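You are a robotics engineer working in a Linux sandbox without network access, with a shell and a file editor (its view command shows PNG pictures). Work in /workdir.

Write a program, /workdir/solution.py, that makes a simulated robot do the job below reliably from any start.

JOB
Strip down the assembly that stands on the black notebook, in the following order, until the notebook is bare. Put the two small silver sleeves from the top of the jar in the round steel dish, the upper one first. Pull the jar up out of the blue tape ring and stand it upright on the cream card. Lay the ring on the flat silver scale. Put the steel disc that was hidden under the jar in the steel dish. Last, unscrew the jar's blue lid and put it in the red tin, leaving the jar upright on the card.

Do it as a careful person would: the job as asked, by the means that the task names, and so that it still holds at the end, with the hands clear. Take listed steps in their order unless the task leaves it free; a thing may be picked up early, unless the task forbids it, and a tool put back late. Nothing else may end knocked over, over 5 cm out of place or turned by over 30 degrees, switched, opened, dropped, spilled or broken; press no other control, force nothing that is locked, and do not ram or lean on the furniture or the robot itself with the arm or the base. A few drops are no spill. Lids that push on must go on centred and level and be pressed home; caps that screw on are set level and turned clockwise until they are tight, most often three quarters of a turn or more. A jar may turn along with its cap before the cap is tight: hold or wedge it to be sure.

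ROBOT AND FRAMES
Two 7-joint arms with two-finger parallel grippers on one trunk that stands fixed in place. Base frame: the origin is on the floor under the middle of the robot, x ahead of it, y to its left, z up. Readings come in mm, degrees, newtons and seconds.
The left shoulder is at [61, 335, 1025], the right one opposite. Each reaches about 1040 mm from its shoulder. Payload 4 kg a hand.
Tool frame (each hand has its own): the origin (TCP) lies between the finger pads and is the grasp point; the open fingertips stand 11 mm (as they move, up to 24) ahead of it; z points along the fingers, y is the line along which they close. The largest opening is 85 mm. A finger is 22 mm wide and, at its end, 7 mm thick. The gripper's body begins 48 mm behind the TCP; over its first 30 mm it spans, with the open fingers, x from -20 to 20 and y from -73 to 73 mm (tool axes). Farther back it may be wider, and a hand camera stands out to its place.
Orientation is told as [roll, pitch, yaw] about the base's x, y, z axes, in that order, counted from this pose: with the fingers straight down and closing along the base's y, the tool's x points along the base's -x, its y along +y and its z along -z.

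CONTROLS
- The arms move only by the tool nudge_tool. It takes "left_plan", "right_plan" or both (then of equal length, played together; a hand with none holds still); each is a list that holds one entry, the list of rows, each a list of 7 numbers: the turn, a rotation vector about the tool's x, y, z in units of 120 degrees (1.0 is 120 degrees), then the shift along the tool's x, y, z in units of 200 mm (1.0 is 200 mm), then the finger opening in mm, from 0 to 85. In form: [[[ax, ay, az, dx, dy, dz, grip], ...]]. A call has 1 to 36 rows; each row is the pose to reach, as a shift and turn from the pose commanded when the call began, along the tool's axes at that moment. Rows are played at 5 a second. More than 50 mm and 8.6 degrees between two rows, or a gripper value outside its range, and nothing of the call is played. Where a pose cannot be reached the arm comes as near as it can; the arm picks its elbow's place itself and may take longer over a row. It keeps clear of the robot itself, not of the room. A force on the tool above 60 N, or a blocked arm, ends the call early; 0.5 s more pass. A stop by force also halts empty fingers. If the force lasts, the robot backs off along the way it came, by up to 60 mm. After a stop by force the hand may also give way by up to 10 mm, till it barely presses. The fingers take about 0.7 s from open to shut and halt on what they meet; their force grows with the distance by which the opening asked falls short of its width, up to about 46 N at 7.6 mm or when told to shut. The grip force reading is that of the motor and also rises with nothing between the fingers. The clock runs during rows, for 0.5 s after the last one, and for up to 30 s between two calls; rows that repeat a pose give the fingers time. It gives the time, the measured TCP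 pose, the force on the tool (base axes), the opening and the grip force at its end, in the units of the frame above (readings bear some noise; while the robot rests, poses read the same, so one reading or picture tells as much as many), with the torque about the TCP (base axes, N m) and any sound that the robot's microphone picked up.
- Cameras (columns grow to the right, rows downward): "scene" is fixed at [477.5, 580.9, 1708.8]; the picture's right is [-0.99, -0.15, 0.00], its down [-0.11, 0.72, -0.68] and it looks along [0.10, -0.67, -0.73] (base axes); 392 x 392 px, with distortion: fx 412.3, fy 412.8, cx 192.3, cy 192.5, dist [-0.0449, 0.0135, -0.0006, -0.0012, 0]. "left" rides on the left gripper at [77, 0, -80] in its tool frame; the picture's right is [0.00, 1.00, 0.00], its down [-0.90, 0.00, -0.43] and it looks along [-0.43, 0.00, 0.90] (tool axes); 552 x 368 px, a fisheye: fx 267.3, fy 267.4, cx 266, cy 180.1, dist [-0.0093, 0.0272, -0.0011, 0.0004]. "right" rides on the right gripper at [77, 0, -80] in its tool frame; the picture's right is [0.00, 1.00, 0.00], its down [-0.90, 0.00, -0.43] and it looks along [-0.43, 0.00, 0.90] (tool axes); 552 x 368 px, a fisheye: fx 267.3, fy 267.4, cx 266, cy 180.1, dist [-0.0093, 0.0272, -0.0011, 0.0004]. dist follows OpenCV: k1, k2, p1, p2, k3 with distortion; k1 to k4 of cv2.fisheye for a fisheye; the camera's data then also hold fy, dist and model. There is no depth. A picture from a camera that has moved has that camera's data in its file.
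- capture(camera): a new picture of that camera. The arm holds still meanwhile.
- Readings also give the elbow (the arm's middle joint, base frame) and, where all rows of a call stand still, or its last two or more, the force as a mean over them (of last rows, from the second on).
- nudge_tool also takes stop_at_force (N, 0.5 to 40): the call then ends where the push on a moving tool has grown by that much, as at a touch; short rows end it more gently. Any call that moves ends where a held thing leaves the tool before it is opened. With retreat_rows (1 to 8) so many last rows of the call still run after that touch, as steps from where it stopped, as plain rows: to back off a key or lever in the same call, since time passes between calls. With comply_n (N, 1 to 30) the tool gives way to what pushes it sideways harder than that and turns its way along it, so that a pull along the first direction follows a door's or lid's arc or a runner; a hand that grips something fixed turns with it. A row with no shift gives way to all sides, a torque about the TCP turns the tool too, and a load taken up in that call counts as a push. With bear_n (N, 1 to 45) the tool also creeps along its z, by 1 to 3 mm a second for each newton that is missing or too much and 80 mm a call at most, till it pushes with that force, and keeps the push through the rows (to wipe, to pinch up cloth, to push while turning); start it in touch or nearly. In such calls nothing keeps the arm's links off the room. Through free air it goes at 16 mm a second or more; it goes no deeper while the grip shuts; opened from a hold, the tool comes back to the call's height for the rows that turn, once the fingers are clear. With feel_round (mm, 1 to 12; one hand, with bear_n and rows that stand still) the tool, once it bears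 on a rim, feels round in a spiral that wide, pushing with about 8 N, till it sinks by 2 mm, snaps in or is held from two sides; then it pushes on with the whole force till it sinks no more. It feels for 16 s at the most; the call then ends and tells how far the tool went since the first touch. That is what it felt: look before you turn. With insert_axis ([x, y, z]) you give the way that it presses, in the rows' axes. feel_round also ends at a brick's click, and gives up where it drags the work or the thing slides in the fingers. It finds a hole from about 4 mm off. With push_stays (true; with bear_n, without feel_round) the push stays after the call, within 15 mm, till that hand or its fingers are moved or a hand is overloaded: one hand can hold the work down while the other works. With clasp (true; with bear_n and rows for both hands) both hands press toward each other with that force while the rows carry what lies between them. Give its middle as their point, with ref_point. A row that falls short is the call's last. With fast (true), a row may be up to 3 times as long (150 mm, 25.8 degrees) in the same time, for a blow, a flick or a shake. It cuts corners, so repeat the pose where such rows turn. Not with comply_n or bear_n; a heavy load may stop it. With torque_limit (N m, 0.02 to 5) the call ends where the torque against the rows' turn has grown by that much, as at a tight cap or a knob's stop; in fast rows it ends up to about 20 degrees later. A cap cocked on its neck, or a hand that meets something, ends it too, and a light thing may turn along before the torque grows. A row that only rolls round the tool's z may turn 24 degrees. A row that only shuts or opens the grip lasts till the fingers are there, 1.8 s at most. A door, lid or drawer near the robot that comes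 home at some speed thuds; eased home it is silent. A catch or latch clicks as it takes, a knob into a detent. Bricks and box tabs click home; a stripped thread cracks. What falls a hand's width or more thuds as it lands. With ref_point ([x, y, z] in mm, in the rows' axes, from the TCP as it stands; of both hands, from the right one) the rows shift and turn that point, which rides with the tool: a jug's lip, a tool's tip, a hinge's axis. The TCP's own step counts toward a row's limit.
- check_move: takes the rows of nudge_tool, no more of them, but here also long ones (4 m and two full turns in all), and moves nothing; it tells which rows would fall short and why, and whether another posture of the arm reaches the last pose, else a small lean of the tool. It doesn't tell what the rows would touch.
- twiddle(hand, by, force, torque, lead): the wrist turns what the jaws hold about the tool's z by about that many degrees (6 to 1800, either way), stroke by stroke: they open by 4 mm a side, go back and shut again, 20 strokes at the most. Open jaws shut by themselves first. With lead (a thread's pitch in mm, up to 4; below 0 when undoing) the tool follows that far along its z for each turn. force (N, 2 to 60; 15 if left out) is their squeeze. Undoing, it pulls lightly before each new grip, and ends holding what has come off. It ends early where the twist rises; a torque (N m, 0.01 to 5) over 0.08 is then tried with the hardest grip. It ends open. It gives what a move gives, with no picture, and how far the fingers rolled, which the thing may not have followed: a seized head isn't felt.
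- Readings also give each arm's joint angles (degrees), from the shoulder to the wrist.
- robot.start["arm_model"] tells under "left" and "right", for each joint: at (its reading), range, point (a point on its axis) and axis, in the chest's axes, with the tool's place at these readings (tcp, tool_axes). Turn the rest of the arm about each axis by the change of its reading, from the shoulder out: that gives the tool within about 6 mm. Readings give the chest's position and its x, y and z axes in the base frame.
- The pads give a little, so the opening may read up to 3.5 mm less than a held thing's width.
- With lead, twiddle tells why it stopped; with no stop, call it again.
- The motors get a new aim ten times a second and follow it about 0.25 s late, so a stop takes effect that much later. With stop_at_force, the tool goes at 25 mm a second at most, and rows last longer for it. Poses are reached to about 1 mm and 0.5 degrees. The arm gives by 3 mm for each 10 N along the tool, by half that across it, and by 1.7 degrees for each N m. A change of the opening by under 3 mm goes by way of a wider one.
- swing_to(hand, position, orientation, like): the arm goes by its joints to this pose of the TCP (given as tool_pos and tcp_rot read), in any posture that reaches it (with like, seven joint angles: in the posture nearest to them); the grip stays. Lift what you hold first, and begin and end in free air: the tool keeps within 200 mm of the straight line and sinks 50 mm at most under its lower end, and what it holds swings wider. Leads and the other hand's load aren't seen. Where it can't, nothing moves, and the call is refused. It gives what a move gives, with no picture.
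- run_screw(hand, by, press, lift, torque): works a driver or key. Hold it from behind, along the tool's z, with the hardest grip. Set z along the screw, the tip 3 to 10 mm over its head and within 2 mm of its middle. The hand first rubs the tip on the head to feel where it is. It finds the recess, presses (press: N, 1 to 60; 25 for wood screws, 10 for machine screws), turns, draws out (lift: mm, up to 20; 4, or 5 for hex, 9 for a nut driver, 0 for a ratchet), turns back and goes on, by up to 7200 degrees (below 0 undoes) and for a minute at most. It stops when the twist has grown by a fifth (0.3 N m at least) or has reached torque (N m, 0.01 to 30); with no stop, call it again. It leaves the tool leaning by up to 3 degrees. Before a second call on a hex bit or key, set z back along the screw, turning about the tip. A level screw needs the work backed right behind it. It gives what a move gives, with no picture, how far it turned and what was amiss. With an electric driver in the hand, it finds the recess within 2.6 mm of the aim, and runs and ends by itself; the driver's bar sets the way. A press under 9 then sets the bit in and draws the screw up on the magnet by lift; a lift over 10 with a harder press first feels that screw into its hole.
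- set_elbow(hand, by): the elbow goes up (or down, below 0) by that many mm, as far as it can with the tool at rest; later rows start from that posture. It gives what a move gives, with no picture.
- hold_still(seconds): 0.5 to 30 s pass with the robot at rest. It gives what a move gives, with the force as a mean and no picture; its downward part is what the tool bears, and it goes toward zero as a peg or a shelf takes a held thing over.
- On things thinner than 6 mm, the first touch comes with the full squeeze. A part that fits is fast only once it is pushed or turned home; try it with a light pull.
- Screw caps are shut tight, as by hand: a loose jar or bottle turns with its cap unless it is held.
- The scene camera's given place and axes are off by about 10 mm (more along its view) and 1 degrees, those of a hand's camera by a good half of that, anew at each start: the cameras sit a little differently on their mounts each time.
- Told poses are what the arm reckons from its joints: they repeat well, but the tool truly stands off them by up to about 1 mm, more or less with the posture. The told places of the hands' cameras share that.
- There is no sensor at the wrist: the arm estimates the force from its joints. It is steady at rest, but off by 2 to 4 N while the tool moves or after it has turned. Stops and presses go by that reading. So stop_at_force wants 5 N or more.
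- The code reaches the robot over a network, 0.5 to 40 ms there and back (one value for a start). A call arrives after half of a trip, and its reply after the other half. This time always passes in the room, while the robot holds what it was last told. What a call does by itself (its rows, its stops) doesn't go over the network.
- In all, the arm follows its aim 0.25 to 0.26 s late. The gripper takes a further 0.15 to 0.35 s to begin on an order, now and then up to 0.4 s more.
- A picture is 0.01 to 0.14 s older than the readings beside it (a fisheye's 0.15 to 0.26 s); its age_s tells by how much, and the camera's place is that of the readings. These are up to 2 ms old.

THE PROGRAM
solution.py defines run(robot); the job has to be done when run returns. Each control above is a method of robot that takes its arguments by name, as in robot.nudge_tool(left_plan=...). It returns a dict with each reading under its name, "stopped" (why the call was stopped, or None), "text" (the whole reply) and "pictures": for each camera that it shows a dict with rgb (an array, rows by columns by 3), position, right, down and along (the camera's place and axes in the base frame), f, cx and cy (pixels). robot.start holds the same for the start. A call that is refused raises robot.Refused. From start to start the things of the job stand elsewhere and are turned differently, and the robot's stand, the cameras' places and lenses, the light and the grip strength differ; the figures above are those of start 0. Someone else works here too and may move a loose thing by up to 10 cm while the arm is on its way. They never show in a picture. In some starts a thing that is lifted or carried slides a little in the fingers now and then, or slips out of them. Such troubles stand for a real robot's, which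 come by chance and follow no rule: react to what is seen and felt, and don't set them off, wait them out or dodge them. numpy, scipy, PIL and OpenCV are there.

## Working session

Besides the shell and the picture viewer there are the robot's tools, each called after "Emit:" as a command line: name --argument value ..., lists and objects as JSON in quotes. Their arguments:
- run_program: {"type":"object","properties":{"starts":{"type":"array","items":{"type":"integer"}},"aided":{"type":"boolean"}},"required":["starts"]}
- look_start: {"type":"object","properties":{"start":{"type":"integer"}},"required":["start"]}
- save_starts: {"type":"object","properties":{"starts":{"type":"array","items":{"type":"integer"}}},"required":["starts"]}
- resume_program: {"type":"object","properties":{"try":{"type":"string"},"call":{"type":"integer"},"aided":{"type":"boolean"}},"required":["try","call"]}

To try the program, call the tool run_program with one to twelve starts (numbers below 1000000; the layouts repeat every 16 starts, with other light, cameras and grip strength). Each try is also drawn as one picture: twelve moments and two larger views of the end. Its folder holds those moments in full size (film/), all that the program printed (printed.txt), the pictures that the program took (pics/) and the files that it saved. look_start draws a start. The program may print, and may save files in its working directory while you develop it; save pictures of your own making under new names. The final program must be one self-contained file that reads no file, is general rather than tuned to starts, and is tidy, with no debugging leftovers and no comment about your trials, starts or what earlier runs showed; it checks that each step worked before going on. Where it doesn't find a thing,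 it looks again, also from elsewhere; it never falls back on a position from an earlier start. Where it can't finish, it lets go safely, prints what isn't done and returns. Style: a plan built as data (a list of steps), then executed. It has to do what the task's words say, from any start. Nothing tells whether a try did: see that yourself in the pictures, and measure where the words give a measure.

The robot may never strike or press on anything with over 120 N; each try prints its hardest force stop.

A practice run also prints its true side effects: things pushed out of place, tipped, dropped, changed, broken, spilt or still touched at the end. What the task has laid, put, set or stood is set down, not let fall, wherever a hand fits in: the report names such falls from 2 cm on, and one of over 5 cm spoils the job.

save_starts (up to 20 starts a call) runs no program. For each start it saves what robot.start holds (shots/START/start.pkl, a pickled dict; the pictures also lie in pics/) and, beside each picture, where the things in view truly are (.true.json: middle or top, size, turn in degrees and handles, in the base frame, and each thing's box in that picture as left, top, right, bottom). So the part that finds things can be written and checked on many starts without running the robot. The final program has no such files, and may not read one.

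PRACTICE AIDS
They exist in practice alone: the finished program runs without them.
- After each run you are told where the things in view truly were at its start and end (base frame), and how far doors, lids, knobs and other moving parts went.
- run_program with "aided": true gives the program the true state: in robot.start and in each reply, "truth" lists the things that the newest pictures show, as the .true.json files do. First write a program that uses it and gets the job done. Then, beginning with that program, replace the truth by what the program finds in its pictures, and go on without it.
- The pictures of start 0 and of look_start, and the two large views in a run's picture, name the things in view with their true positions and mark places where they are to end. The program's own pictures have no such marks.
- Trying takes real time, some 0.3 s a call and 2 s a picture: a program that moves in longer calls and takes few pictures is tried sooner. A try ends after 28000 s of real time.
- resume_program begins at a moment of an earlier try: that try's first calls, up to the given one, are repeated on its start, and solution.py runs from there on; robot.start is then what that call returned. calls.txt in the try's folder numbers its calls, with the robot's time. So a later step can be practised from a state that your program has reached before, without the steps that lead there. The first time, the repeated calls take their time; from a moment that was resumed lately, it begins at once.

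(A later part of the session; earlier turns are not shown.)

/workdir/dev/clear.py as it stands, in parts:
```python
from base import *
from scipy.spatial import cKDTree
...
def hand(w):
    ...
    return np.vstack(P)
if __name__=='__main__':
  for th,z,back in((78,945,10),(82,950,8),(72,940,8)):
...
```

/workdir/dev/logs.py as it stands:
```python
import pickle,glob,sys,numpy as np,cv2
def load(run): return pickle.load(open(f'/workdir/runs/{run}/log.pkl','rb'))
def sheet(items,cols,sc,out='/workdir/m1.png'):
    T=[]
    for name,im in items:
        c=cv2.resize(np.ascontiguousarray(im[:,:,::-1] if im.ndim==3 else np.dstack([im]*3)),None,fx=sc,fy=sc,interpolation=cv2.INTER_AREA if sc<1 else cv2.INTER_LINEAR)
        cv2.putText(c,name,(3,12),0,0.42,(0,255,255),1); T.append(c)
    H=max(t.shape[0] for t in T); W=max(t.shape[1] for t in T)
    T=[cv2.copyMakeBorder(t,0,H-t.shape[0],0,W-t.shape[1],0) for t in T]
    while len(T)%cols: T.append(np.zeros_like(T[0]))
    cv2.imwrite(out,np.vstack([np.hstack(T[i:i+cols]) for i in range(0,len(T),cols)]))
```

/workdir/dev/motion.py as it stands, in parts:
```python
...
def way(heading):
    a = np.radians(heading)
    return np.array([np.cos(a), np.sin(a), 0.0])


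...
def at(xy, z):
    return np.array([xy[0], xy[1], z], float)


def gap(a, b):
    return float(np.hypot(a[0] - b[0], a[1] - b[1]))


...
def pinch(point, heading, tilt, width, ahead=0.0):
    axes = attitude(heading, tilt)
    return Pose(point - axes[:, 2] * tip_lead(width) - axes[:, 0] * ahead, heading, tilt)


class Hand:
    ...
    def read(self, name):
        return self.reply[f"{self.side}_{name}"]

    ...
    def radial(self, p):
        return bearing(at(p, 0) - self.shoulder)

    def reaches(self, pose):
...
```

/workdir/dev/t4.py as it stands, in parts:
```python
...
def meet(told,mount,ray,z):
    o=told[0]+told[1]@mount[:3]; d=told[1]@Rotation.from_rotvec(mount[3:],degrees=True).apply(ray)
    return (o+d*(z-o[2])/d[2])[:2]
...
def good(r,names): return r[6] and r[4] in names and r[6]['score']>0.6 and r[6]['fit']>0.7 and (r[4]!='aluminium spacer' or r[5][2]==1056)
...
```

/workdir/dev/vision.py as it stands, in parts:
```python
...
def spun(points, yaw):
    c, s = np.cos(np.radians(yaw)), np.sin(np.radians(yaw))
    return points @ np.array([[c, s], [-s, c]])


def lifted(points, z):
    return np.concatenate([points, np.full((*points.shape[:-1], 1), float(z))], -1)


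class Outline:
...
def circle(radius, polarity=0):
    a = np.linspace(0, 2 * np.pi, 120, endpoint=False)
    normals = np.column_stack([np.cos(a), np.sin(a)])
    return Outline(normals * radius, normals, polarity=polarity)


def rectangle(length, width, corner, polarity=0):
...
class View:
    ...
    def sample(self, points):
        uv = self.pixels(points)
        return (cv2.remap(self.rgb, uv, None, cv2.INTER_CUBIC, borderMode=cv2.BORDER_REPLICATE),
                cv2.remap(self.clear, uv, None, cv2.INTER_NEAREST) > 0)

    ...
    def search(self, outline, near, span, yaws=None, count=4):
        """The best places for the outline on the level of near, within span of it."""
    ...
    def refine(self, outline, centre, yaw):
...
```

```bash
cd /workdir && sed -n 1,14p runs/010_start43/calls.txt | cut -c1-120; python - <<'E'
import sys; sys.path.insert(0,'dev')
from logs import *
for run in('010_start43','010_start35'):
    L=load(run)
    print([np.round((e['pic']['position']-e['tcp'])@e['axes']-[77,0,-80],1).tolist() for e in L[:16]],[e['pic']['age_s'] for e in L[:6]])
E
cat >> dev/t4.py <<'E'

print()
for run in('010_start43','010_start35'):
  for side in('left','right'):
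    print(run,side)
    D=collections.defaultdict(list)
    for r in R:
        if r[0]==run and r[3]==side and good(r,names) and r[1]<24: D[r[1],r[2]].append(f"{r[4][-4:]}{(meet(r[6]['told'],M[run,side],r[6]['ray'],r[5][2])-r[5][:2]).round(1)}")
    for k,d in D.items(): print('  ',k,*d)
E
python dev/t4.py | tail -n +20
```

```text
1 5.5 s nudge_tool
2 5.6 s capture
3 11.3 s nudge_tool
4 11.3 s capture
5 14.5 s nudge_tool
6 14.5 s capture
7 16.6 s nudge_tool
8 16.6 s capture
9 18.7 s nudge_tool
10 18.7 s capture
11 20.6 s nudge_tool
12 20.6 s capture
13 23.7 s nudge_tool
14 26.1 s nudge_tool
[[-0.1, 0.2, 0.3], [0.1, -0.1, -0.5], [-0.2, 0.1, -0.7], [0.1, -0.2, -0.7], [-0.1, -0.4, -0.5], [-0.1, 0.1, -0.7], [0.0, -0.0, 0.4], [-0.3, 0.3, -0.1], [-0.6, 0.4, -0.0], [-0.1, 0.2, 0.1], [-0.0, 0.1, 0.5], [0.0, 0.2, 0.4], [-0.1, 0.2, 0.5], [-0.1, 0.2, 0.3], [-0.1, 0.4, 0.6], [-0.1, 0.2, 0.2]] [0.21, 0.212, 0.22, 0.21, 0.236, 0.236]
[[-0.3, -0.4, 0.1], [0.2, -0.4, -0.7], [0.4, -0.2, -0.7], [0.2, -0.3, -0.3], [0.5, 0.1, -0.2], [0.2, -0.3, -0.0], [-0.3, 0.3, 0.0], [-0.4, 0.2, -0.1], [-0.3, -0.3, 0.4], [-0.7, -0.0, 0.2], [-0.5, 0.2, 0.2], [-0.5, -0.1, 0.2], [-0.2, -0.2, 0.7], [-0.7, 0.1, 0.0], [-0.3, -0.1, -0.0], [-0.5, -0.1, 0.2]] [0.224, 0.206, 0.216, 0.212, 0.227, 0.216]
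010_start43 left
   (0, 'home') acer[-1.  -2.7] card[-2.9 -0.4] tape[ 0.  -0.7]  tin[ 0.6 -4.5]
   (6, 'calib') acer[-0.8 -1.4] card[-5.3 -3.3] tape[ 0.  -1.9]  tin[ 0.2 -8.5]
   (7, 'calib') acer[-1.4 -0.9] card[-5.   0.2] tape[-1.4  0.3]  tin[-2.3 -3.4]
   (8, 'calib') acer[ 0.4 -1.7] card[-4.4 -1.3] tape[ 0.4 -1. ]  tin[-0.1 -6.3]
   (9, 'calib') acer[-0.7  0.9] card[-4.4 -0.5] tape[0.1 0.7]  tin[-0.2 -4.7]
   (10, 'pick sleeve') acer[-1.   0.1] card[-4.7 -0.5] tape[-0.2  0. ]  tin[-0.7 -5.4]
   (11, 'place sleeve')  tin[-5.4 -3. ]
   (12, 'check sleeve')  tin[-4.6 -3.4]
   (13, 'pick sleeve') card[-5.8 -0.2] tape[-1.2  0.1]  tin[-2.5 -4.8]
   (14, 'place sleeve')  tin[-5.6 -3. ]
   (15, 'check sleeve')  tin[-5.5 -3.9]
   (23, 'pick disc') card[-5.8 -1.6]
010_start43 right
   (1, 'home') card[ 2.6 -2.8] tape[ 1.6 -2.3]  tin[ 4.4 -0.1]
   (2, 'calib') acer[0.8 1.4] card[ 2.6 -1.5] tape[1.2 0.7]  tin[3.3 1.7]
   (3, 'calib') acer[-0.3 -1.2] card[ 2.2 -4. ] tape[ 0.4 -1.4]  tin[ 3.9 -0.4]
   (4, 'calib') acer[0.  0.2] card[ 2.2 -1.8] tape[0.2 0.5]  tin[3.  1.7]
   (5, 'calib') acer[ 0.6 -2.3] card[ 1.6 -5.4] tape[ 1.3 -2.7]  tin[ 4.3 -3.3]
   (16, 'pick jar') tape[-0.7 -0.7]  tin[5.6 0.8]
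   (17, 'lifted jar')  tin[ 2.1 -0.1]
   (18, 'place jar') tape[-5.5  0.2]
   (19, 'check jar') tape[-4.4  3. ]
   (20, 'pick ring') tape[ 2.3 -1.2]  tin[ 8.1 -1.4]
   (21, 'place ring') card[-5.3 -2.1] tape[-2.  -1.6]  tin[-4.6  2.6]
   (22, 'check ring') card[-5.1 -0.6] tape[-1.4 -1.1]
010_start35 left
   (0, 'home') acer[-1.4 -1.1] tape[-0.9 -0.8]  tin[-1.6 -2.3]
   (6, 'calib') acer[-0.8 -0.4] card[-4.4 -1.2] tape[-0.5 -1.1]  tin[-4.5 -4.2]
   (7, 'calib') acer[-2.5  0.1] card[-3.7  1.6] tape[-1.6  0.6]  tin[-5.2  0.6]
   (8, 'calib') acer[-0.4 -0.7] tape[-0.2 -0.2]  tin[-3.6 -2.2]
   (9, 'calib') acer[-0.7 -0.1] card[-5.6 -0.4] tape[-0.9 -0.4]  tin[-6.2 -3.8]
   (10, 'pick sleeve') acer[-0.6  0.2] card[-3.7 -0.6] tape[-0.5 -0.3]  tin[-3.9 -2.6]
   (13, 'pick sleeve') card[-3.9 -1.3] tape[-0.3 -0.9]
   (23, 'pick disc') card[-3.2 -1.1]
010_start35 right
   (1, 'home') card[ 2.6 -1.1] tape[ 3.2 -0.8]  tin[ 4.  -1.9]
   (2, 'calib') acer[1.5 0.7] card[ 0.7 -3.8] tape[ 1.2 -0.1]  tin[ 3.7 -3.4]
   (3, 'calib') acer[0.2 4.2] card[1.2 0.5] tape[-0.5  3.7]  tin[3.8 2.4]
   (4, 'calib') acer[1.7 0.9] card[ 2.9 -3.6] tape[ 1.4 -0.2]
   (5, 'calib') acer[ 1.2 -0.8] tape[ 1.5 -2.3]
   (18, 'place jar') tape[-0.7  2.6]
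   (19, 'check jar') tape[0.4 2.6]
   (21, 'place ring') card[-0.5 -0.3]  tin[ 1.1 -1.2]
   (22, 'check ring') card[-1.7  2.1]  tin[0.9 2. ]
```

```bash
cd /workdir && cat > dev/t5.py <<'E'
import sys,os,time,collections; sys.path.insert(0,'/workdir/dev')
from logs import *; from vision import *
R=pickle.load(open('/tmp/rows.pkl','rb'))
def good(r,names): return r[6] and r[4] in names and r[6]['score']>0.6 and r[6]['fit']>0.7 and (r[4]!='aluminium spacer' or r[5][2]==1056)
names=('masking tape','aluminium spacer','reject tin','route card')
for run in sorted({r[0] for r in R}):
    L=load(run)
    for side in('left','right'):
        rows=[r for r in R if r[0]==run and r[3]==side and good(r,names)]
        pic=L[rows[0][1]]['pic']
        ray=np.array([r[6]['ray'] for r in rows]); O=np.array([r[6]['told'][0] for r in rows]); A=np.array([r[6]['told'][1] for r in rows]); P=np.array([r[5] for r in rows])
        def uv(q,e=(0,0,0)):
            s=np.hypot(q[:,0],q[:,1]); t=np.arctan2(s,q[:,2]); return q[:,:2]*(t*(1+e[0]/100+e[1]/100*t*t)/s)[:,None]*[1,1+e[2]/100]*267
        out=[]
        for n in(0,1,2,3):
            def res(m):
                e=np.r_[m[6:],np.zeros(3-n)]
                q=np.einsum('ni,nij->nj',P-O,A)-m[:3]; q=q@Rotation.from_rotvec(m[3:6],degrees=True).as_matrix()
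                return ((uv(q,e)-uv(ray))).ravel()
            s=least_squares(res,np.zeros(6+n),loss='soft_l1'); out.append(f"{np.sqrt(np.mean(s.fun**2)):.2f} z{s.x[2]:.1f} {s.x[6:].round(1)}")
        print(run[-2:],side[0],pic['f'],pic['cx'],pic['cy'],pic['dist'][:2],*out,sep=' | ')
E
python dev/t5.py
```

```text
16 | l | 267.3 | 266.0 | 180.1 | [-0.0093  0.0272] | 1.07 z2.5 [] | 1.07 z2.7 [-0.1] | 1.06 z2.8 [-0.3  0.3] | 1.06 z2.8 [-0.3  0.3  0.1]
16 | r | 267.3 | 266.0 | 180.1 | [-0.0093  0.0272] | 0.89 z-0.0 [] | 0.89 z0.6 [-0.2] | 0.87 z1.5 [-0.9  0.8] | 0.87 z1.4 [-0.9  0.9  0.1]
33 | l | 267.3 | 266.0 | 180.1 | [-0.0093  0.0272] | 0.98 z-15.5 [] | 0.97 z-12.4 [-1.] | 0.97 z-16.2 [ 0.7 -1.2] | 0.97 z-16.2 [ 0.7 -1.3 -0. ]
33 | r | 267.3 | 266.0 | 180.1 | [-0.0093  0.0272] | 1.18 z9.3 [] | 1.18 z9.0 [0.1] | 1.20 z8.9 [-0.2  0.6] | 1.09 z10.3 [-0.1  0.1 -0.9]
34 | l | 267.3 | 266.0 | 180.1 | [-0.0093  0.0272] | 1.21 z-7.6 [] | 1.21 z-7.8 [0.1] | 1.19 z-5.5 [-0.9  0.7] | 1.16 z-5.1 [-0.5  0.5 -1. ]
34 | r | 267.3 | 266.0 | 180.1 | [-0.0093  0.0272] | 1.03 z-0.3 [] | 1.02 z0.2 [-0.2] | 1.01 z0.8 [-0.6  0.4] | 1.02 z0.7 [-0.7  0.5  0.2]
35 | l | 267.3 | 266.0 | 180.1 | [-0.0093  0.0272] | 1.10 z-3.3 [] | 1.10 z-1.1 [-0.7] | 1.10 z-2.0 [-0.2 -0.3] | 1.10 z-2.1 [-0.1 -0.4 -0.4]
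35 | r | 267.3 | 266.0 | 180.1 | [-0.0093  0.0272] | 1.57 z5.1 [] | 1.56 z7.4 [-0.8] | 1.56 z7.6 [-0.7 -0.5] | 1.53 z7.3 [-0.7 -0.5  0.6]
37 | l | 267.3 | 266.0 | 180.1 | [-0.0093  0.0272] | 0.81 z-1.7 [] | 0.81 z-0.9 [-0.3] | 0.81 z-1.4 [-0.  -0.2] | 0.81 z-1.4 [-0.1 -0.1  0.2]
37 | r | 267.3 | 266.0 | 180.1 | [-0.0093  0.0272] | 0.93 z5.3 [] | 0.93 z3.7 [0.5] | 0.92 z3.4 [ 0.8 -0.4] | 0.91 z3.4 [ 1.  -0.7 -0.3]
39 | l | 267.3 | 266.0 | 180.1 | [-0.0093  0.0272] | 1.10 z-7.9 [] | 1.10 z-8.8 [0.3] | 1.08 z-6.5 [-1.2  1.1] | 1.07 z-6.3 [-1.1  1.1 -0.1]
39 | r | 267.3 | 266.0 | 180.1 | [-0.0093  0.0272] | 1.03 z1.2 [] | 1.03 z0.9 [0.1] | 1.03 z0.9 [ 0.1 -0.1] | 1.03 z0.8 [-0.   0.1  0.4]
43 | l | 267.3 | 266.0 | 180.1 | [-0.0093  0.0272] | 1.04 z-3.2 [] | 1.04 z-3.1 [-0.] | 1.03 z-2.6 [-0.6  0.7] | 1.03 z-2.7 [-0.5  0.7 -0.1]
43 | r | 267.3 | 266.0 | 180.1 | [-0.0093  0.0272] | 1.66 z3.6 [] | 1.66 z4.1 [-0.2] | 1.64 z2.4 [ 1.  -1.4] | 1.64 z2.4 [ 1.2 -1.6 -0.3]
44 | l | 267.3 | 266.0 | 180.1 | [-0.0093  0.0272] | 0.63 z-0.9 [] | 0.63 z-0.6 [-0.1] | 0.59 z-5.2 [ 2.  -1.7] | 0.58 z-5.5 [ 1.9 -1.6  0.3]
44 | r | 267.3 | 266.0 | 180.1 | [-0.0093  0.0272] | 0.98 z2.3 [] | 0.96 z1.3 [0.4] | 0.96 z1.6 [0.1 0.3] | 0.97 z1.6 [ 0.1  0.3 -0.1]
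47 | l | 267.3 | 266.0 | 180.1 | [-0.0093  0.0272] | 1.13 z3.2 [] | 1.12 z4.5 [-0.5] | 1.12 z4.4 [-0.5  0.1] | 1.13 z3.5 [-0.5  0.5  0.5]
47 | r | 267.3 | 266.0 | 180.1 | [-0.0093  0.0272] | 1.35 z-2.4 [] | 1.36 z-3.5 [0.3] | 1.36 z-3.7 [ 0.5 -0.3] | 1.35 z-3.6 [ 0.8 -0.6 -0.6]
```

```bash
cd /workdir/dev && cat > t6.py <<'E'
from motion import *
import pickle
from scipy.spatial import cKDTree
src=open('clear.py').read().replace('from base import *','').split("if __name__")[0]; tipl=tip_lead; exec(src)
class Rb: start=pickle.load(open('../shots/12/start.pkl','rb'))
L,R=Hand(Rb,'left'),Hand(Rb,'right')
pts=lambda p,w: hand(w)@p.axes.T+p.p
for th,z in((72,944),(76,947)):
    g=pinch(at(way(0)*8,z),0,th,64); H=pts(g,63); tr=cKDTree(H); print('holder',th,z,'lowest',H[:,2].min().round(1)); print('   ',list(range(0,121,10)))
    for t in(0,12,18,24,30,36,42): print(t,[int(tr.query(pts(pinch(at((0,0),981),180+d,t,54),64))[0].min()) for d in range(0,121,10)])
for J in((764,-55),(800,-100),(643,-136),(526,-213),(492,-90),(603,8),(624,-187),(700,-250)):
    rl,rr=L.radial(J),R.radial(J)
    hs=[h for h in range(-130,0,5) if L.reaches(pinch(at(J+way(h)[:2]*8,944),h,72,64))]
    print(J,round(rl),round(rr),'holder',hs[0] if hs else None,[(t,(lambda o:(o[0],o[-1]) if o else None)([h for h in range(-90,180,3) if R.reaches(pinch(at(J,1000),h,t,54))])) for t in(6,12,18,24,30,36,42)])
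E
python t6.py; cd ..; grep -h "^t.*left.* t72" runs/010_start44/printed.txt runs/010_start35/printed.txt runs/010_start43/printed.txt runs/010_start37/printed.txt| cut -c1-170 | awk 'NR%6==2'
```

```text
holder 72 944 lowest 922.9
    [0, 10, 20, 30, 40, 50, 60, 70, 80, 90, 100, 110, 120]
0 [9, 9, 9, 7, 4, 4, 1, 0, 0, 0, 0, 0, 1]
12 [18, 17, 14, 9, 6, 5, 4, 1, 0, 0, 0, 0, 0]
18 [22, 18, 15, 10, 7, 6, 4, 2, 0, 0, 0, 0, 0]
24 [22, 20, 16, 11, 9, 6, 4, 2, 1, 0, 0, 0, 0]
30 [21, 19, 17, 13, 9, 7, 4, 1, 1, 0, 0, 0, 0]
36 [20, 18, 16, 13, 9, 7, 4, 1, 1, 0, 0, 0, 0]
42 [19, 17, 15, 12, 8, 6, 3, 0, 1, 1, 1, 0, 0]
holder 76 947 lowest 918.0
    [0, 10, 20, 30, 40, 50, 60, 70, 80, 90, 100, 110, 120]
0 [8, 8, 8, 10, 6, 4, 1, 0, 0, 0, 0, 0, 1]
12 [21, 17, 16, 11, 8, 6, 5, 3, 0, 0, 0, 0, 0]
18 [21, 18, 16, 12, 9, 7, 5, 4, 1, 0, 0, 0, 0]
24 [20, 18, 17, 13, 10, 8, 6, 3, 1, 0, 0, 0, 0]
30 [19, 17, 15, 14, 11, 8, 6, 3, 1, 1, 0, 0, 0]
36 [18, 16, 14, 12, 10, 7, 6, 3, 1, 1, 0, 0, 0]
42 [16, 15, 13, 11, 9, 5, 5, 3, 0, 1, 1, 0, 0]
(764, -55) -29 22 holder -90 [(6, None), (12, None), (18, (0, 45)), (24, (-24, 66)), (30, (-33, 75)), (36, (-39, 81)), (42, (-42, 84))]
(800, -100) -30 18 holder -80 [(6, None), (12, None), (18, None), (24, (-15, 51)), (30, (-30, 63)), (36, (-36, 72)), (42, (-39, 75))]
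(643, -136) -39 19 holder -110 [(6, (-90, 177)), (12, (-90, 147)), (18, (-90, 132)), (24, (-87, 126)), (30, (-84, 120)), (36, (-81, 117)), (42, (-78, 117))]
(526, -213) -50 15 holder -125 [(6, (-90, 177)), (12, (-90, 177)), (18, (-90, 177)), (24, (-90, 177)), (30, (-90, 153)), (36, (-90, 141)), (42, (-90, 135))]
(492, -90) -45 30 holder -130 [(6, (-90, 177)), (12, (-90, 177)), (18, (-90, 177)), (24, (-90, 177)), (30, (-90, 162)), (36, (-90, 153)), (42, (-87, 147))]
(603, 8) -31 32 holder -120 [(6, (-84, 150)), (12, (-69, 135)), (18, (-66, 129)), (24, (-63, 126)), (30, (-60, 126)), (36, (-60, 126)), (42, (-60, 123))]
(624, -187) -43 15 holder -110 [(6, (-90, 177)), (12, (-90, 177)), (18, (-90, 144)), (24, (-90, 132)), (30, (-90, 126)), (36, (-90, 120)), (42, (-87, 117))]
(700, -250) -42 8 holder -90 [(6, (-90, 117)), (12, (-90, 108)), (18, (-87, 102)), (24, (-87, 102)), (30, (-84, 99)), (36, (-84, 99)), (42, (-84, 99))]
t160.7 left [760.8 -45.6 949.5] h-69 t72 -> [761.2, -45.4, 949.7] F[-0.4, 1.1, 0.2] w85.2 q[-17, 79, -70, 69, -4, 21, 82] e[451, 458, 1114]  
t209.7 left [ 641.2 -126.1  949.7] h-79 t72 -> [641.3, -126.1, 949.8] F[-0.3, 0.9, -0.2] w85.1 q[-4, 61, -40, 83, -73, 31, 132] e[425, 360, 1232]  
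t211.0 left [606.   -7.  948.7] h-73 t72 -> [606.0, -7.0, 948.7] F[0.1, 0.2, 0.0] w85.2 q[-32, 77, -76, 102, 5, 5, 76] e[401, 554, 1127]  
t224.9 left [540.3  12.9 949.9] h-75 t72 -> [540.3, 12.4, 949.8] F[-0.1, 0.0, 1.2] w85.1 q[16, 43, 16, 115, -104, 76, 154] e[338, 257, 1332]  
```

```bash
cd /workdir && cat >> dev/vision.py <<'E'

def joined(*outlines):
    return Outline(np.vstack([o.points for o in outlines]), np.vstack([o.normals for o in outlines]))

def tint(view, points):
    colours, seen = view.sample(points[None])
    white = np.median(view.rgb[(view.clear > 0) & (view.rgb.min(2) > np.percentile(view.rgb.min(2), 55))], axis=0)
    return np.median(colours[seen], axis=0) / white if seen.any() else np.zeros(3)
E
cat > dev/t7.py <<'E'
import sys,os,time,collections; sys.path.insert(0,'/workdir/dev')
from logs import *; from vision import *
M=pickle.load(open('/tmp/mounts.pkl','rb'))
SH={'masking tape':(circle(56),938,.87),'reject tin':(circle(44.5),935,.8),'steel dish':(circle(44),935,.8),'route card':(rectangle(105,74,3,-1),900,.8),'parts scale':(rectangle(168,218,18),918,.8),'notebook':(rectangle(155,210,6,1),913,.85)}
out=[]
for r in sys.argv[1:]:
    L=load(r); T={t['name']:t for e in L[:10] for t in e['truth']}
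    for i in(0,1,3,7):
        e=L[i]; v=View(e['pic'],e['tcp'],e['axes'],e['width'],np.zeros(6))
        for n,(o,z,ins) in SH.items():
            t0=time.time()
            for p,y,s in v.search(o,np.array([670,v.origin[1],z]),(230,380),count=4):
                p,y,sw,fit=v.refine(o,p,y)
                c=tint(v,lifted(p[:2]+spun(o.points*ins,y),z)); c2=tint(v,lifted(p[:2]+spun(o.points+o.normals*10,y),z))
                out.append((n,gap(p,T[n]['centre'])<25,r[-2:],i,p[:2].round(),round(s,2),round(fit,2),round(sw,1),c.round(2),c2.mean().round(2),round(time.time()-t0,2)))
pickle.dump(out,open('/tmp/o7.pkl','wb'))
for n in SH:
    print(n,'time',max(o[-1] for o in out if o[0]==n))
    tr=sorted([o for o in out if o[0]==n and o[1]],key=lambda o:o[5]+o[6]); fa=sorted([o for o in out if o[0]==n and not o[1] and not(n in('reject tin','steel dish') and (o[8][0]>1.6*o[8][1])!=(n=='reject tin'))],key=lambda o:-o[5]-o[6])
    C=np.array([o[8] for o in tr]); print('  true',len(tr),'colour',C.min(0),C.max(0),'r/g',(C[:,0]/C[:,1]).min().round(2),(C[:,0]/C[:,1]).max().round(2),'b/r',(C[:,2]/C[:,0]).min().round(2),'around',min(o[9] for o in tr))
    for o in tr[:3]: print('   T',*o[2:-1])
    for o in fa[:4]: print('   F',*o[2:-1])
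E
time python dev/t7.py 009_start16 $(cd runs; ls -d 010*)
```

```text
masking tape time 0.33
  true 48 colour [0.29 0.38 0.38] [0.45 0.54 0.91] r/g 0.68 0.94 b/r 1.09 around 0.29
   T 37 3 [686. 192.] 0.37 0.23 -0.5 [0.38 0.45 0.65] 0.5
   T 34 0 [661. 135.] 0.42 0.19 -0.5 [0.45 0.48 0.59] 0.51
   T 35 3 [687.  18.] 0.44 0.22 -0.2 [0.33 0.45 0.66] 0.55
   F 16 7 [650. 206.] 0.69 0.5 -2.1 [0.52 0.51 0.51] 0.83
   F 16 3 [ 654. -198.] 0.66 0.4 -2.6 [0.78 0.31 0.29] 0.75
   F 43 1 [ 473. -226.] 0.54 0.52 1.2 [0.3  0.3  0.29] 0.4
   F 39 0 [474. 221.] 0.54 0.46 2.7 [0.34 0.33 0.33] 0.42
reject tin time 0.31
  true 49 colour [0.41 0.1  0.07] [0.87 0.32 0.3 ] r/g 1.78 4.9 b/r 0.14 around 0.56
   T 34 1 [ 822. -122.] 0.41 0.19 1.3 [0.47 0.12 0.09] 0.58
   T 44 1 [ 803. -225.] 0.47 0.27 -0.9 [0.49 0.13 0.09] 0.7
   T 33 3 [ 791. -126.] 0.44 0.39 0.6 [0.54 0.17 0.14] 0.69
   F 39 0 [811.  73.] 0.57 0.53 -2.2 [0.52 0.18 0.15] 0.73
   F 37 0 [722.  21.] 0.62 0.44 -0.6 [0.52 0.16 0.14] 0.68
   F 43 0 [827.  67.] 0.63 0.4 -0.2 [0.57 0.18 0.16] 0.7
   F 34 7 [816. -82.] 0.62 0.37 -1.5 [0.45 0.17 0.15] 0.65
steel dish time 0.31
  true 28 colour [0.43 0.43 0.42] [0.79 0.81 0.81] r/g 0.98 1.02 b/r 0.94 around 0.63
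   T 33 0 [745. 383.] 0.48 0.32 -1.8 [0.79 0.81 0.81] 0.9
   T 35 0 [764. 305.] 0.53 0.39 -1.6 [0.73 0.74 0.73] 0.88
   T 44 0 [608. 394.] 0.56 0.37 -1.0 [0.73 0.74 0.73] 0.83
   F 35 1 [674.  10.] 0.69 0.81 -5.4 [0.44 0.42 0.4 ] 0.51
   F 16 0 [670.  -5.] 0.64 0.81 -6.0 [0.47 0.46 0.42] 0.57
   F 34 1 [ 457. -216.] 0.6 0.79 -3.0 [0.19 0.18 0.17] 0.32
   F 35 0 [679.  13.] 0.54 0.8 -5.9 [0.49 0.47 0.43] 0.62
route card time 3.84
  true 55 colour [0.99 0.99 0.98] [1.55 1.52 1.43] r/g 0.97 1.04 b/r 0.9 around 0.75
   T 37 7 [535. -15.] 0.55 0.49 -0.7 [1.36 1.34 1.26] 0.99
   T 16 7 [ 535. -226.] 0.55 0.52 1.0 [1.18 1.18 1.24] 1.07
   T 37 3 [520.  -2.] 0.61 0.51 1.1 [1.23 1.2  1.13] 1.05
   F 43 3 [591. -38.] 0.72 0.73 -0.0 [1.27 1.24 1.16] 1.01
   F 34 0 [608.  36.] 0.73 0.72 -0.9 [1.32 1.31 1.24] 0.98
   F 35 7 [888. 253.] 0.69 0.76 -1.9 [1.21 1.17 1.07] 0.6
   F 34 7 [606.  39.] 0.75 0.68 -0.8 [1.35 1.31 1.23] 0.96
parts scale time 3.93
  true 23 colour [0.81 0.84 0.8 ] [1.79 1.87 2.08] r/g 0.94 1.02 b/r 0.95 around 0.64
   T 47 7 [ 615. -245.] 0.45 0.6 1.8 [1.14 1.18 1.13] 0.99
   T 37 3 [ 671. -187.] 0.52 0.54 1.5 [0.95 0.93 0.9 ] 0.64
   T 39 7 [ 641. -191.] 0.57 0.63 3.1 [1.33 1.35 1.4 ] 0.96
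   F 39 0 [449. 678.] 0.76 0.83 -0.4 [0.51 0.49 0.45] 0.49
   F 44 1 [625.  85.] 0.62 0.86 -4.3 [0.37 0.36 0.36] 0.8
   F 39 7 [636. 157.] 0.67 0.76 -1.3 [0.41 0.41 0.41] 0.84
   F 34 0 [456. 683.] 0.61 0.82 1.4 [0.55 0.53 0.49] 0.52
notebook time 3.89
  true 31 colour [0.32 0.31 0.31] [0.43 0.45 0.46] r/g 0.93 1.05 b/r 0.91 around 0.76
   T 33 0 [634. 106.] 0.79 0.59 -2.3 [0.38 0.38 0.37] 0.88
   T 33 7 [622.  99.] 0.8 0.58 0.4 [0.39 0.38 0.38] 0.88
   T 44 1 [625.  88.] 0.72 0.73 1.0 [0.37 0.37 0.36] 0.76
   F 35 3 [736.   5.] 0.56 0.6 -1.8 [0.56 0.54 0.82] 0.81
   F 37 3 [ 736. -171.] 0.59 0.56 -1.7 [0.67 0.66 0.64] 0.81
   F 16 7 [733.  -3.] 0.57 0.57 -0.6 [0.39 0.47 0.7 ] 0.79
   F 35 7 [738.  10.] 0.53 0.59 -1.4 [0.35 0.41 0.57] 0.76
real	5m57.205s
user	5m53.763s
sys	0m2.029s
```

```bash
cd /workdir && cat > dev/t8.py <<'E'
import sys,os; sys.path.insert(0,'/workdir/dev')
from logs import *; from vision import *
M=pickle.load(open('/tmp/mounts.pkl','rb')); it=[]
for r in['010_start33','010_start34','010_start37','010_start39','010_start44','010_start47']:
    L=load(r)
    for i in(11,15,25):
        e=L[i]; v=View(e['pic'],e['tcp'],e['axes'],e['width'],M[r,'left']); c=np.array([t['centre'] for t in e['truth'] if t['name']=='steel dish'][0])
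        g=np.stack(np.mgrid[52:-52:-0.33,52:-52:-0.33],-1)+c[:2]
        im=v.sample(lifted(g,935))[0].clip(0,255).astype(np.uint8)
        for a in range(0,360,15):
            for R in(45,): cv2.circle(im,(int(157.5+R/.33*np.cos(np.radians(a))),int(157.5+R/.33*np.sin(np.radians(a)))),1,(255,0,0),-1)
        it.append((f'{r[-2:]} {i}',im))
sheet(it,6,1.0)
E
python dev/t8.py
```

```text
(no output)
```

View /workdir/m1.png

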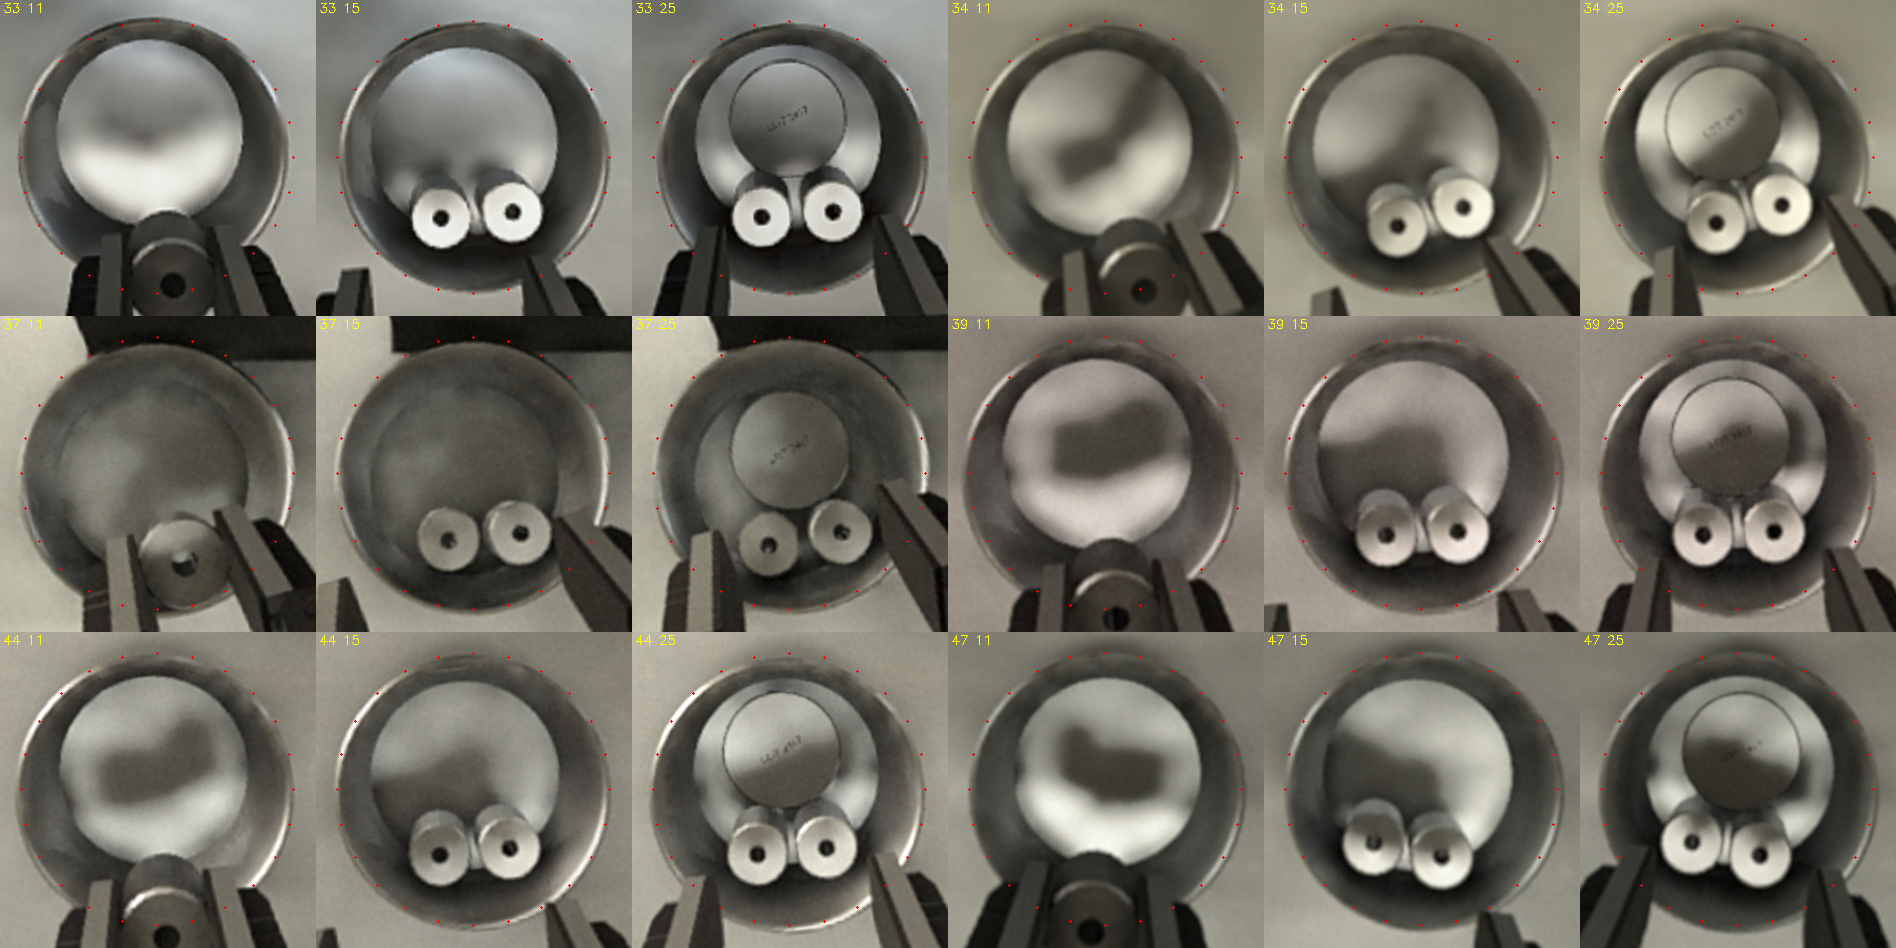

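```bash
cd /workdir && ls -la . dev && cat dev/motion.py
```

```text
.:
total 7108
drwxr-xr-x  8 agent agent    4096 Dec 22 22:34 .
drwxr-xr-x 22 root  root     4096 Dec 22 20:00 ..
drwxr-xr-x  2 agent agent    4096 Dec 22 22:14 __pycache__
drwxr-xr-x  2 agent agent    4096 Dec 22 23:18 dev
-rw-r--r--  1 agent agent 2287054 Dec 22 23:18 m1.png
-rw-r--r--  1 agent agent 1065511 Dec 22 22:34 m2.png
-rw-r--r--  1 agent agent 3863742 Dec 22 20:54 m_scene.png
drwxr-xr-x  2 agent agent    4096 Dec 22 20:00 pics
drwxr-xr-x 20 agent agent    4096 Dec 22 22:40 runs
drwxr-xr-x 18 agent agent    4096 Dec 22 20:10 shots
-rw-r--r--  1 agent agent   14801 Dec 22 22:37 solution.py
drwxr-xr-x  3 agent agent    4096 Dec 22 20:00 start0
-rw-r--r--  1 agent agent     614 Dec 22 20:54 summ.py

dev:
total 120
drwxr-xr-x 2 agent agent 4096 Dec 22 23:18 .
drwxr-xr-x 8 agent agent 4096 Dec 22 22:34 ..
-rw-r--r-- 1 agent agent 9576 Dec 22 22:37 aided1.py
-rw-r--r-- 1 agent agent 3155 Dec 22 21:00 base.py
-rw-r--r-- 1 agent agent  837 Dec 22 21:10 camlib.py
-rw-r--r-- 1 agent agent 1430 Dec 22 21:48 clear.py
-rw-r--r-- 1 agent agent 1267 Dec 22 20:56 e1.py
-rw-r--r-- 1 agent agent 3715 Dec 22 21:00 e2.py
-rw-r--r-- 1 agent agent 1188 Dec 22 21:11 e3.py
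-rw-r--r-- 1 agent agent  739 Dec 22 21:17 e4.py
-rw-r--r-- 1 agent agent 1328 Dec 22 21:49 e5.py
-rw-r--r-- 1 agent agent 1560 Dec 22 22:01 e6.py
-rw-r--r-- 1 agent agent  714 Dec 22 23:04 logs.py
-rw-r--r-- 1 agent agent  644 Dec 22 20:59 mont.py
-rw-r--r-- 1 agent agent 5225 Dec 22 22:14 motion.py
-rw-r--r-- 1 agent agent   95 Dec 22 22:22 notes.sh
-rw-r--r-- 1 agent agent  708 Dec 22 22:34 rect.py
-rw-r--r-- 1 agent agent  340 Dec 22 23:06 t1.py
-rw-r--r-- 1 agent agent 1377 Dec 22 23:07 t2.py
-rw-r--r-- 1 agent agent  817 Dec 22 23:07 t3.py
-rw-r--r-- 1 agent agent 2573 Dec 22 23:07 t4.py
-rw-r--r-- 1 agent agent 1401 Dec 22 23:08 t5.py
-rw-r--r-- 1 agent agent 1063 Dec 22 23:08 t6.py
-rw-r--r-- 1 agent agent 1734 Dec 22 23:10 t7.py
-rw-r--r-- 1 agent agent  785 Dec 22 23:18 t8.py
-rw-r--r-- 1 agent agent 7952 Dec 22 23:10 vision.py
import numpy as np
import cv2
from scipy.spatial.transform import Rotation

BENCH = 900.0
UP = np.array([0.0, 0.0, 1.0])


class Trouble(Exception):
    """A step cannot go on as planned."""


class Dropped(Trouble):
    """The held thing has left the fingers."""


def way(heading):
    a = np.radians(heading)
    return np.array([np.cos(a), np.sin(a), 0.0])


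def bearing(v):
    return float(np.degrees(np.arctan2(v[1], v[0])))


def at(xy, z):
    return np.array([xy[0], xy[1], z], float)


def gap(a, b):
    return float(np.hypot(a[0] - b[0], a[1] - b[1]))


def attitude(heading, tilt):
    a, t = way(heading), np.radians(tilt)
    x, z = a * np.cos(t) + UP * np.sin(t), a * np.sin(t) - UP * np.cos(t)
    return np.column_stack([x, np.cross(z, x), z])


def tip_lead(opening):
    return 11 + 0.94 * (np.sqrt(57.15 ** 2 - (opening / 2 - 5) ** 2) - 43.1)


class Pose:
    def __init__(self, p, heading, tilt):
        self.p, self.heading, self.tilt = np.array(p, float), float(heading), float(tilt)
        self.axes = attitude(heading, tilt)

    def __add__(self, shift):
        return Pose(self.p + shift, self.heading, self.tilt)

    def at_height(self, z):
        return Pose(at(self.p, z), self.heading, self.tilt)

    def toward(self, other, s):
        return Pose(self.p + s * (other.p - self.p), self.heading + s * (other.heading - self.heading),
                    self.tilt + s * (other.tilt - self.tilt))


def pinch(point, heading, tilt, width, ahead=0.0):
    axes = attitude(heading, tilt)
    return Pose(point - axes[:, 2] * tip_lead(width) - axes[:, 0] * ahead, heading, tilt)


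class Hand:
    def __init__(self, robot, side):
        self.robot, self.side, self.reply = robot, side, robot.start
        model = robot.start["arm_model"][side]
        joints = np.array(model["point"])
        self.shoulder = np.array(robot.start["chest position"]) + joints[1]
        self.upper, self.fore = np.linalg.norm(joints[3] - joints[1]), np.linalg.norm(joints[5] - joints[3])
        self.length = np.linalg.norm(model["tcp"] - joints[5])
        self.sign = 1 if side == "left" else -1
        self.opening = 85.0
        self.aim = self.measured()
        self.pose = Pose(self.aim[0], bearing(self.aim[1][:, 0]) % 360 - (360 if side == "left" else 0), 0)
        self.holding = False

    def read(self, name):
        return self.reply[f"{self.side}_{name}"]

    def measured(self):
        turn = Rotation.from_euler("xyz", self.read("tcp_rot"), degrees=True).as_matrix()
        return np.array(self.read("tool_pos"), float), turn @ np.diag([-1.0, 1.0, -1.0])

    def radial(self, p):
        return bearing(at(p, 0) - self.shoulder)

    def reaches(self, pose):
        v = pose.p - self.length * pose.axes[:, 2] - self.shoulder
        d = np.linalg.norm(v)
        if not 270 < d < self.upper + self.fore - 12:
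            return False
        dip = np.arcsin(v[2] / d) - np.arccos((d * d + self.fore ** 2 - self.upper ** 2) / (2 * d * self.fore))
        forearm = way(bearing(v)) * np.cos(dip) + UP * np.sin(dip)
        return forearm @ pose.axes[:, 2] > np.cos(np.radians(110))

    def play(self, poses, **options):
        p0, axes0 = self.aim
        rows = [[*(Rotation.from_matrix(axes0.T @ q.axes).as_rotvec(degrees=True) / 120).tolist(),
                 *(axes0.T @ (q.p - p0) / 200).tolist(), float(self.opening)] for q in poses]
        self.reply = self.robot.nudge_tool(**{self.side + "_plan": [rows]}, **options)
        p, axes = self.measured()
        last = poses[-1]
        off = Rotation.from_matrix(last.axes.T @ axes).as_rotvec()
        arrived = not self.reply["stopped"] and np.linalg.norm(p - last.p) < 6 and np.linalg.norm(off) < 0.06
        if arrived:
            self.aim = last.p + 0.25 * (p - last.p), last.axes @ Rotation.from_rotvec(0.25 * off).as_matrix()
            self.pose = last
        else:
            near = min([self.pose, *poses], key=lambda q: np.linalg.norm(q.p - p) + 100 * np.linalg.norm(q.axes - axes))
            self.aim, self.pose = (p, axes), Pose(p, near.heading, near.tilt)
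        trace(self, last, arrived, options)
        if self.holding and self.read("grip_width") < self.holding - 6:
            self.holding = False
            raise Dropped("it slipped out of the fingers")
        return arrived

    def go(self, *stops, step=35.0, turn=7.5, opening=None, **options):
        if opening is not None:
            self.opening = opening
        poses, start = [], self.pose
        for stop in stops:
            swing = np.hypot(stop.heading - start.heading, stop.tilt - start.tilt)
            n = max(1, int(np.ceil(max(np.linalg.norm(stop.p - start.p) / step, swing / turn))))
            poses += [start.toward(stop, k / n) for k in range(1, n + 1)]
            start = stop
        return all(self.play(poses[i:i + 36], **options) for i in range(0, len(poses), 36))

    def move(self, *stops, **options):
        if not self.go(*stops, **options):
            raise Trouble(f"the {self.side} hand did not get through: {self.reply['stopped']}")

    def fingers(self, opening):
        self.opening, self.holding = opening, False
        self.play([self.pose] * 2)
        return self.read("grip_width")
```

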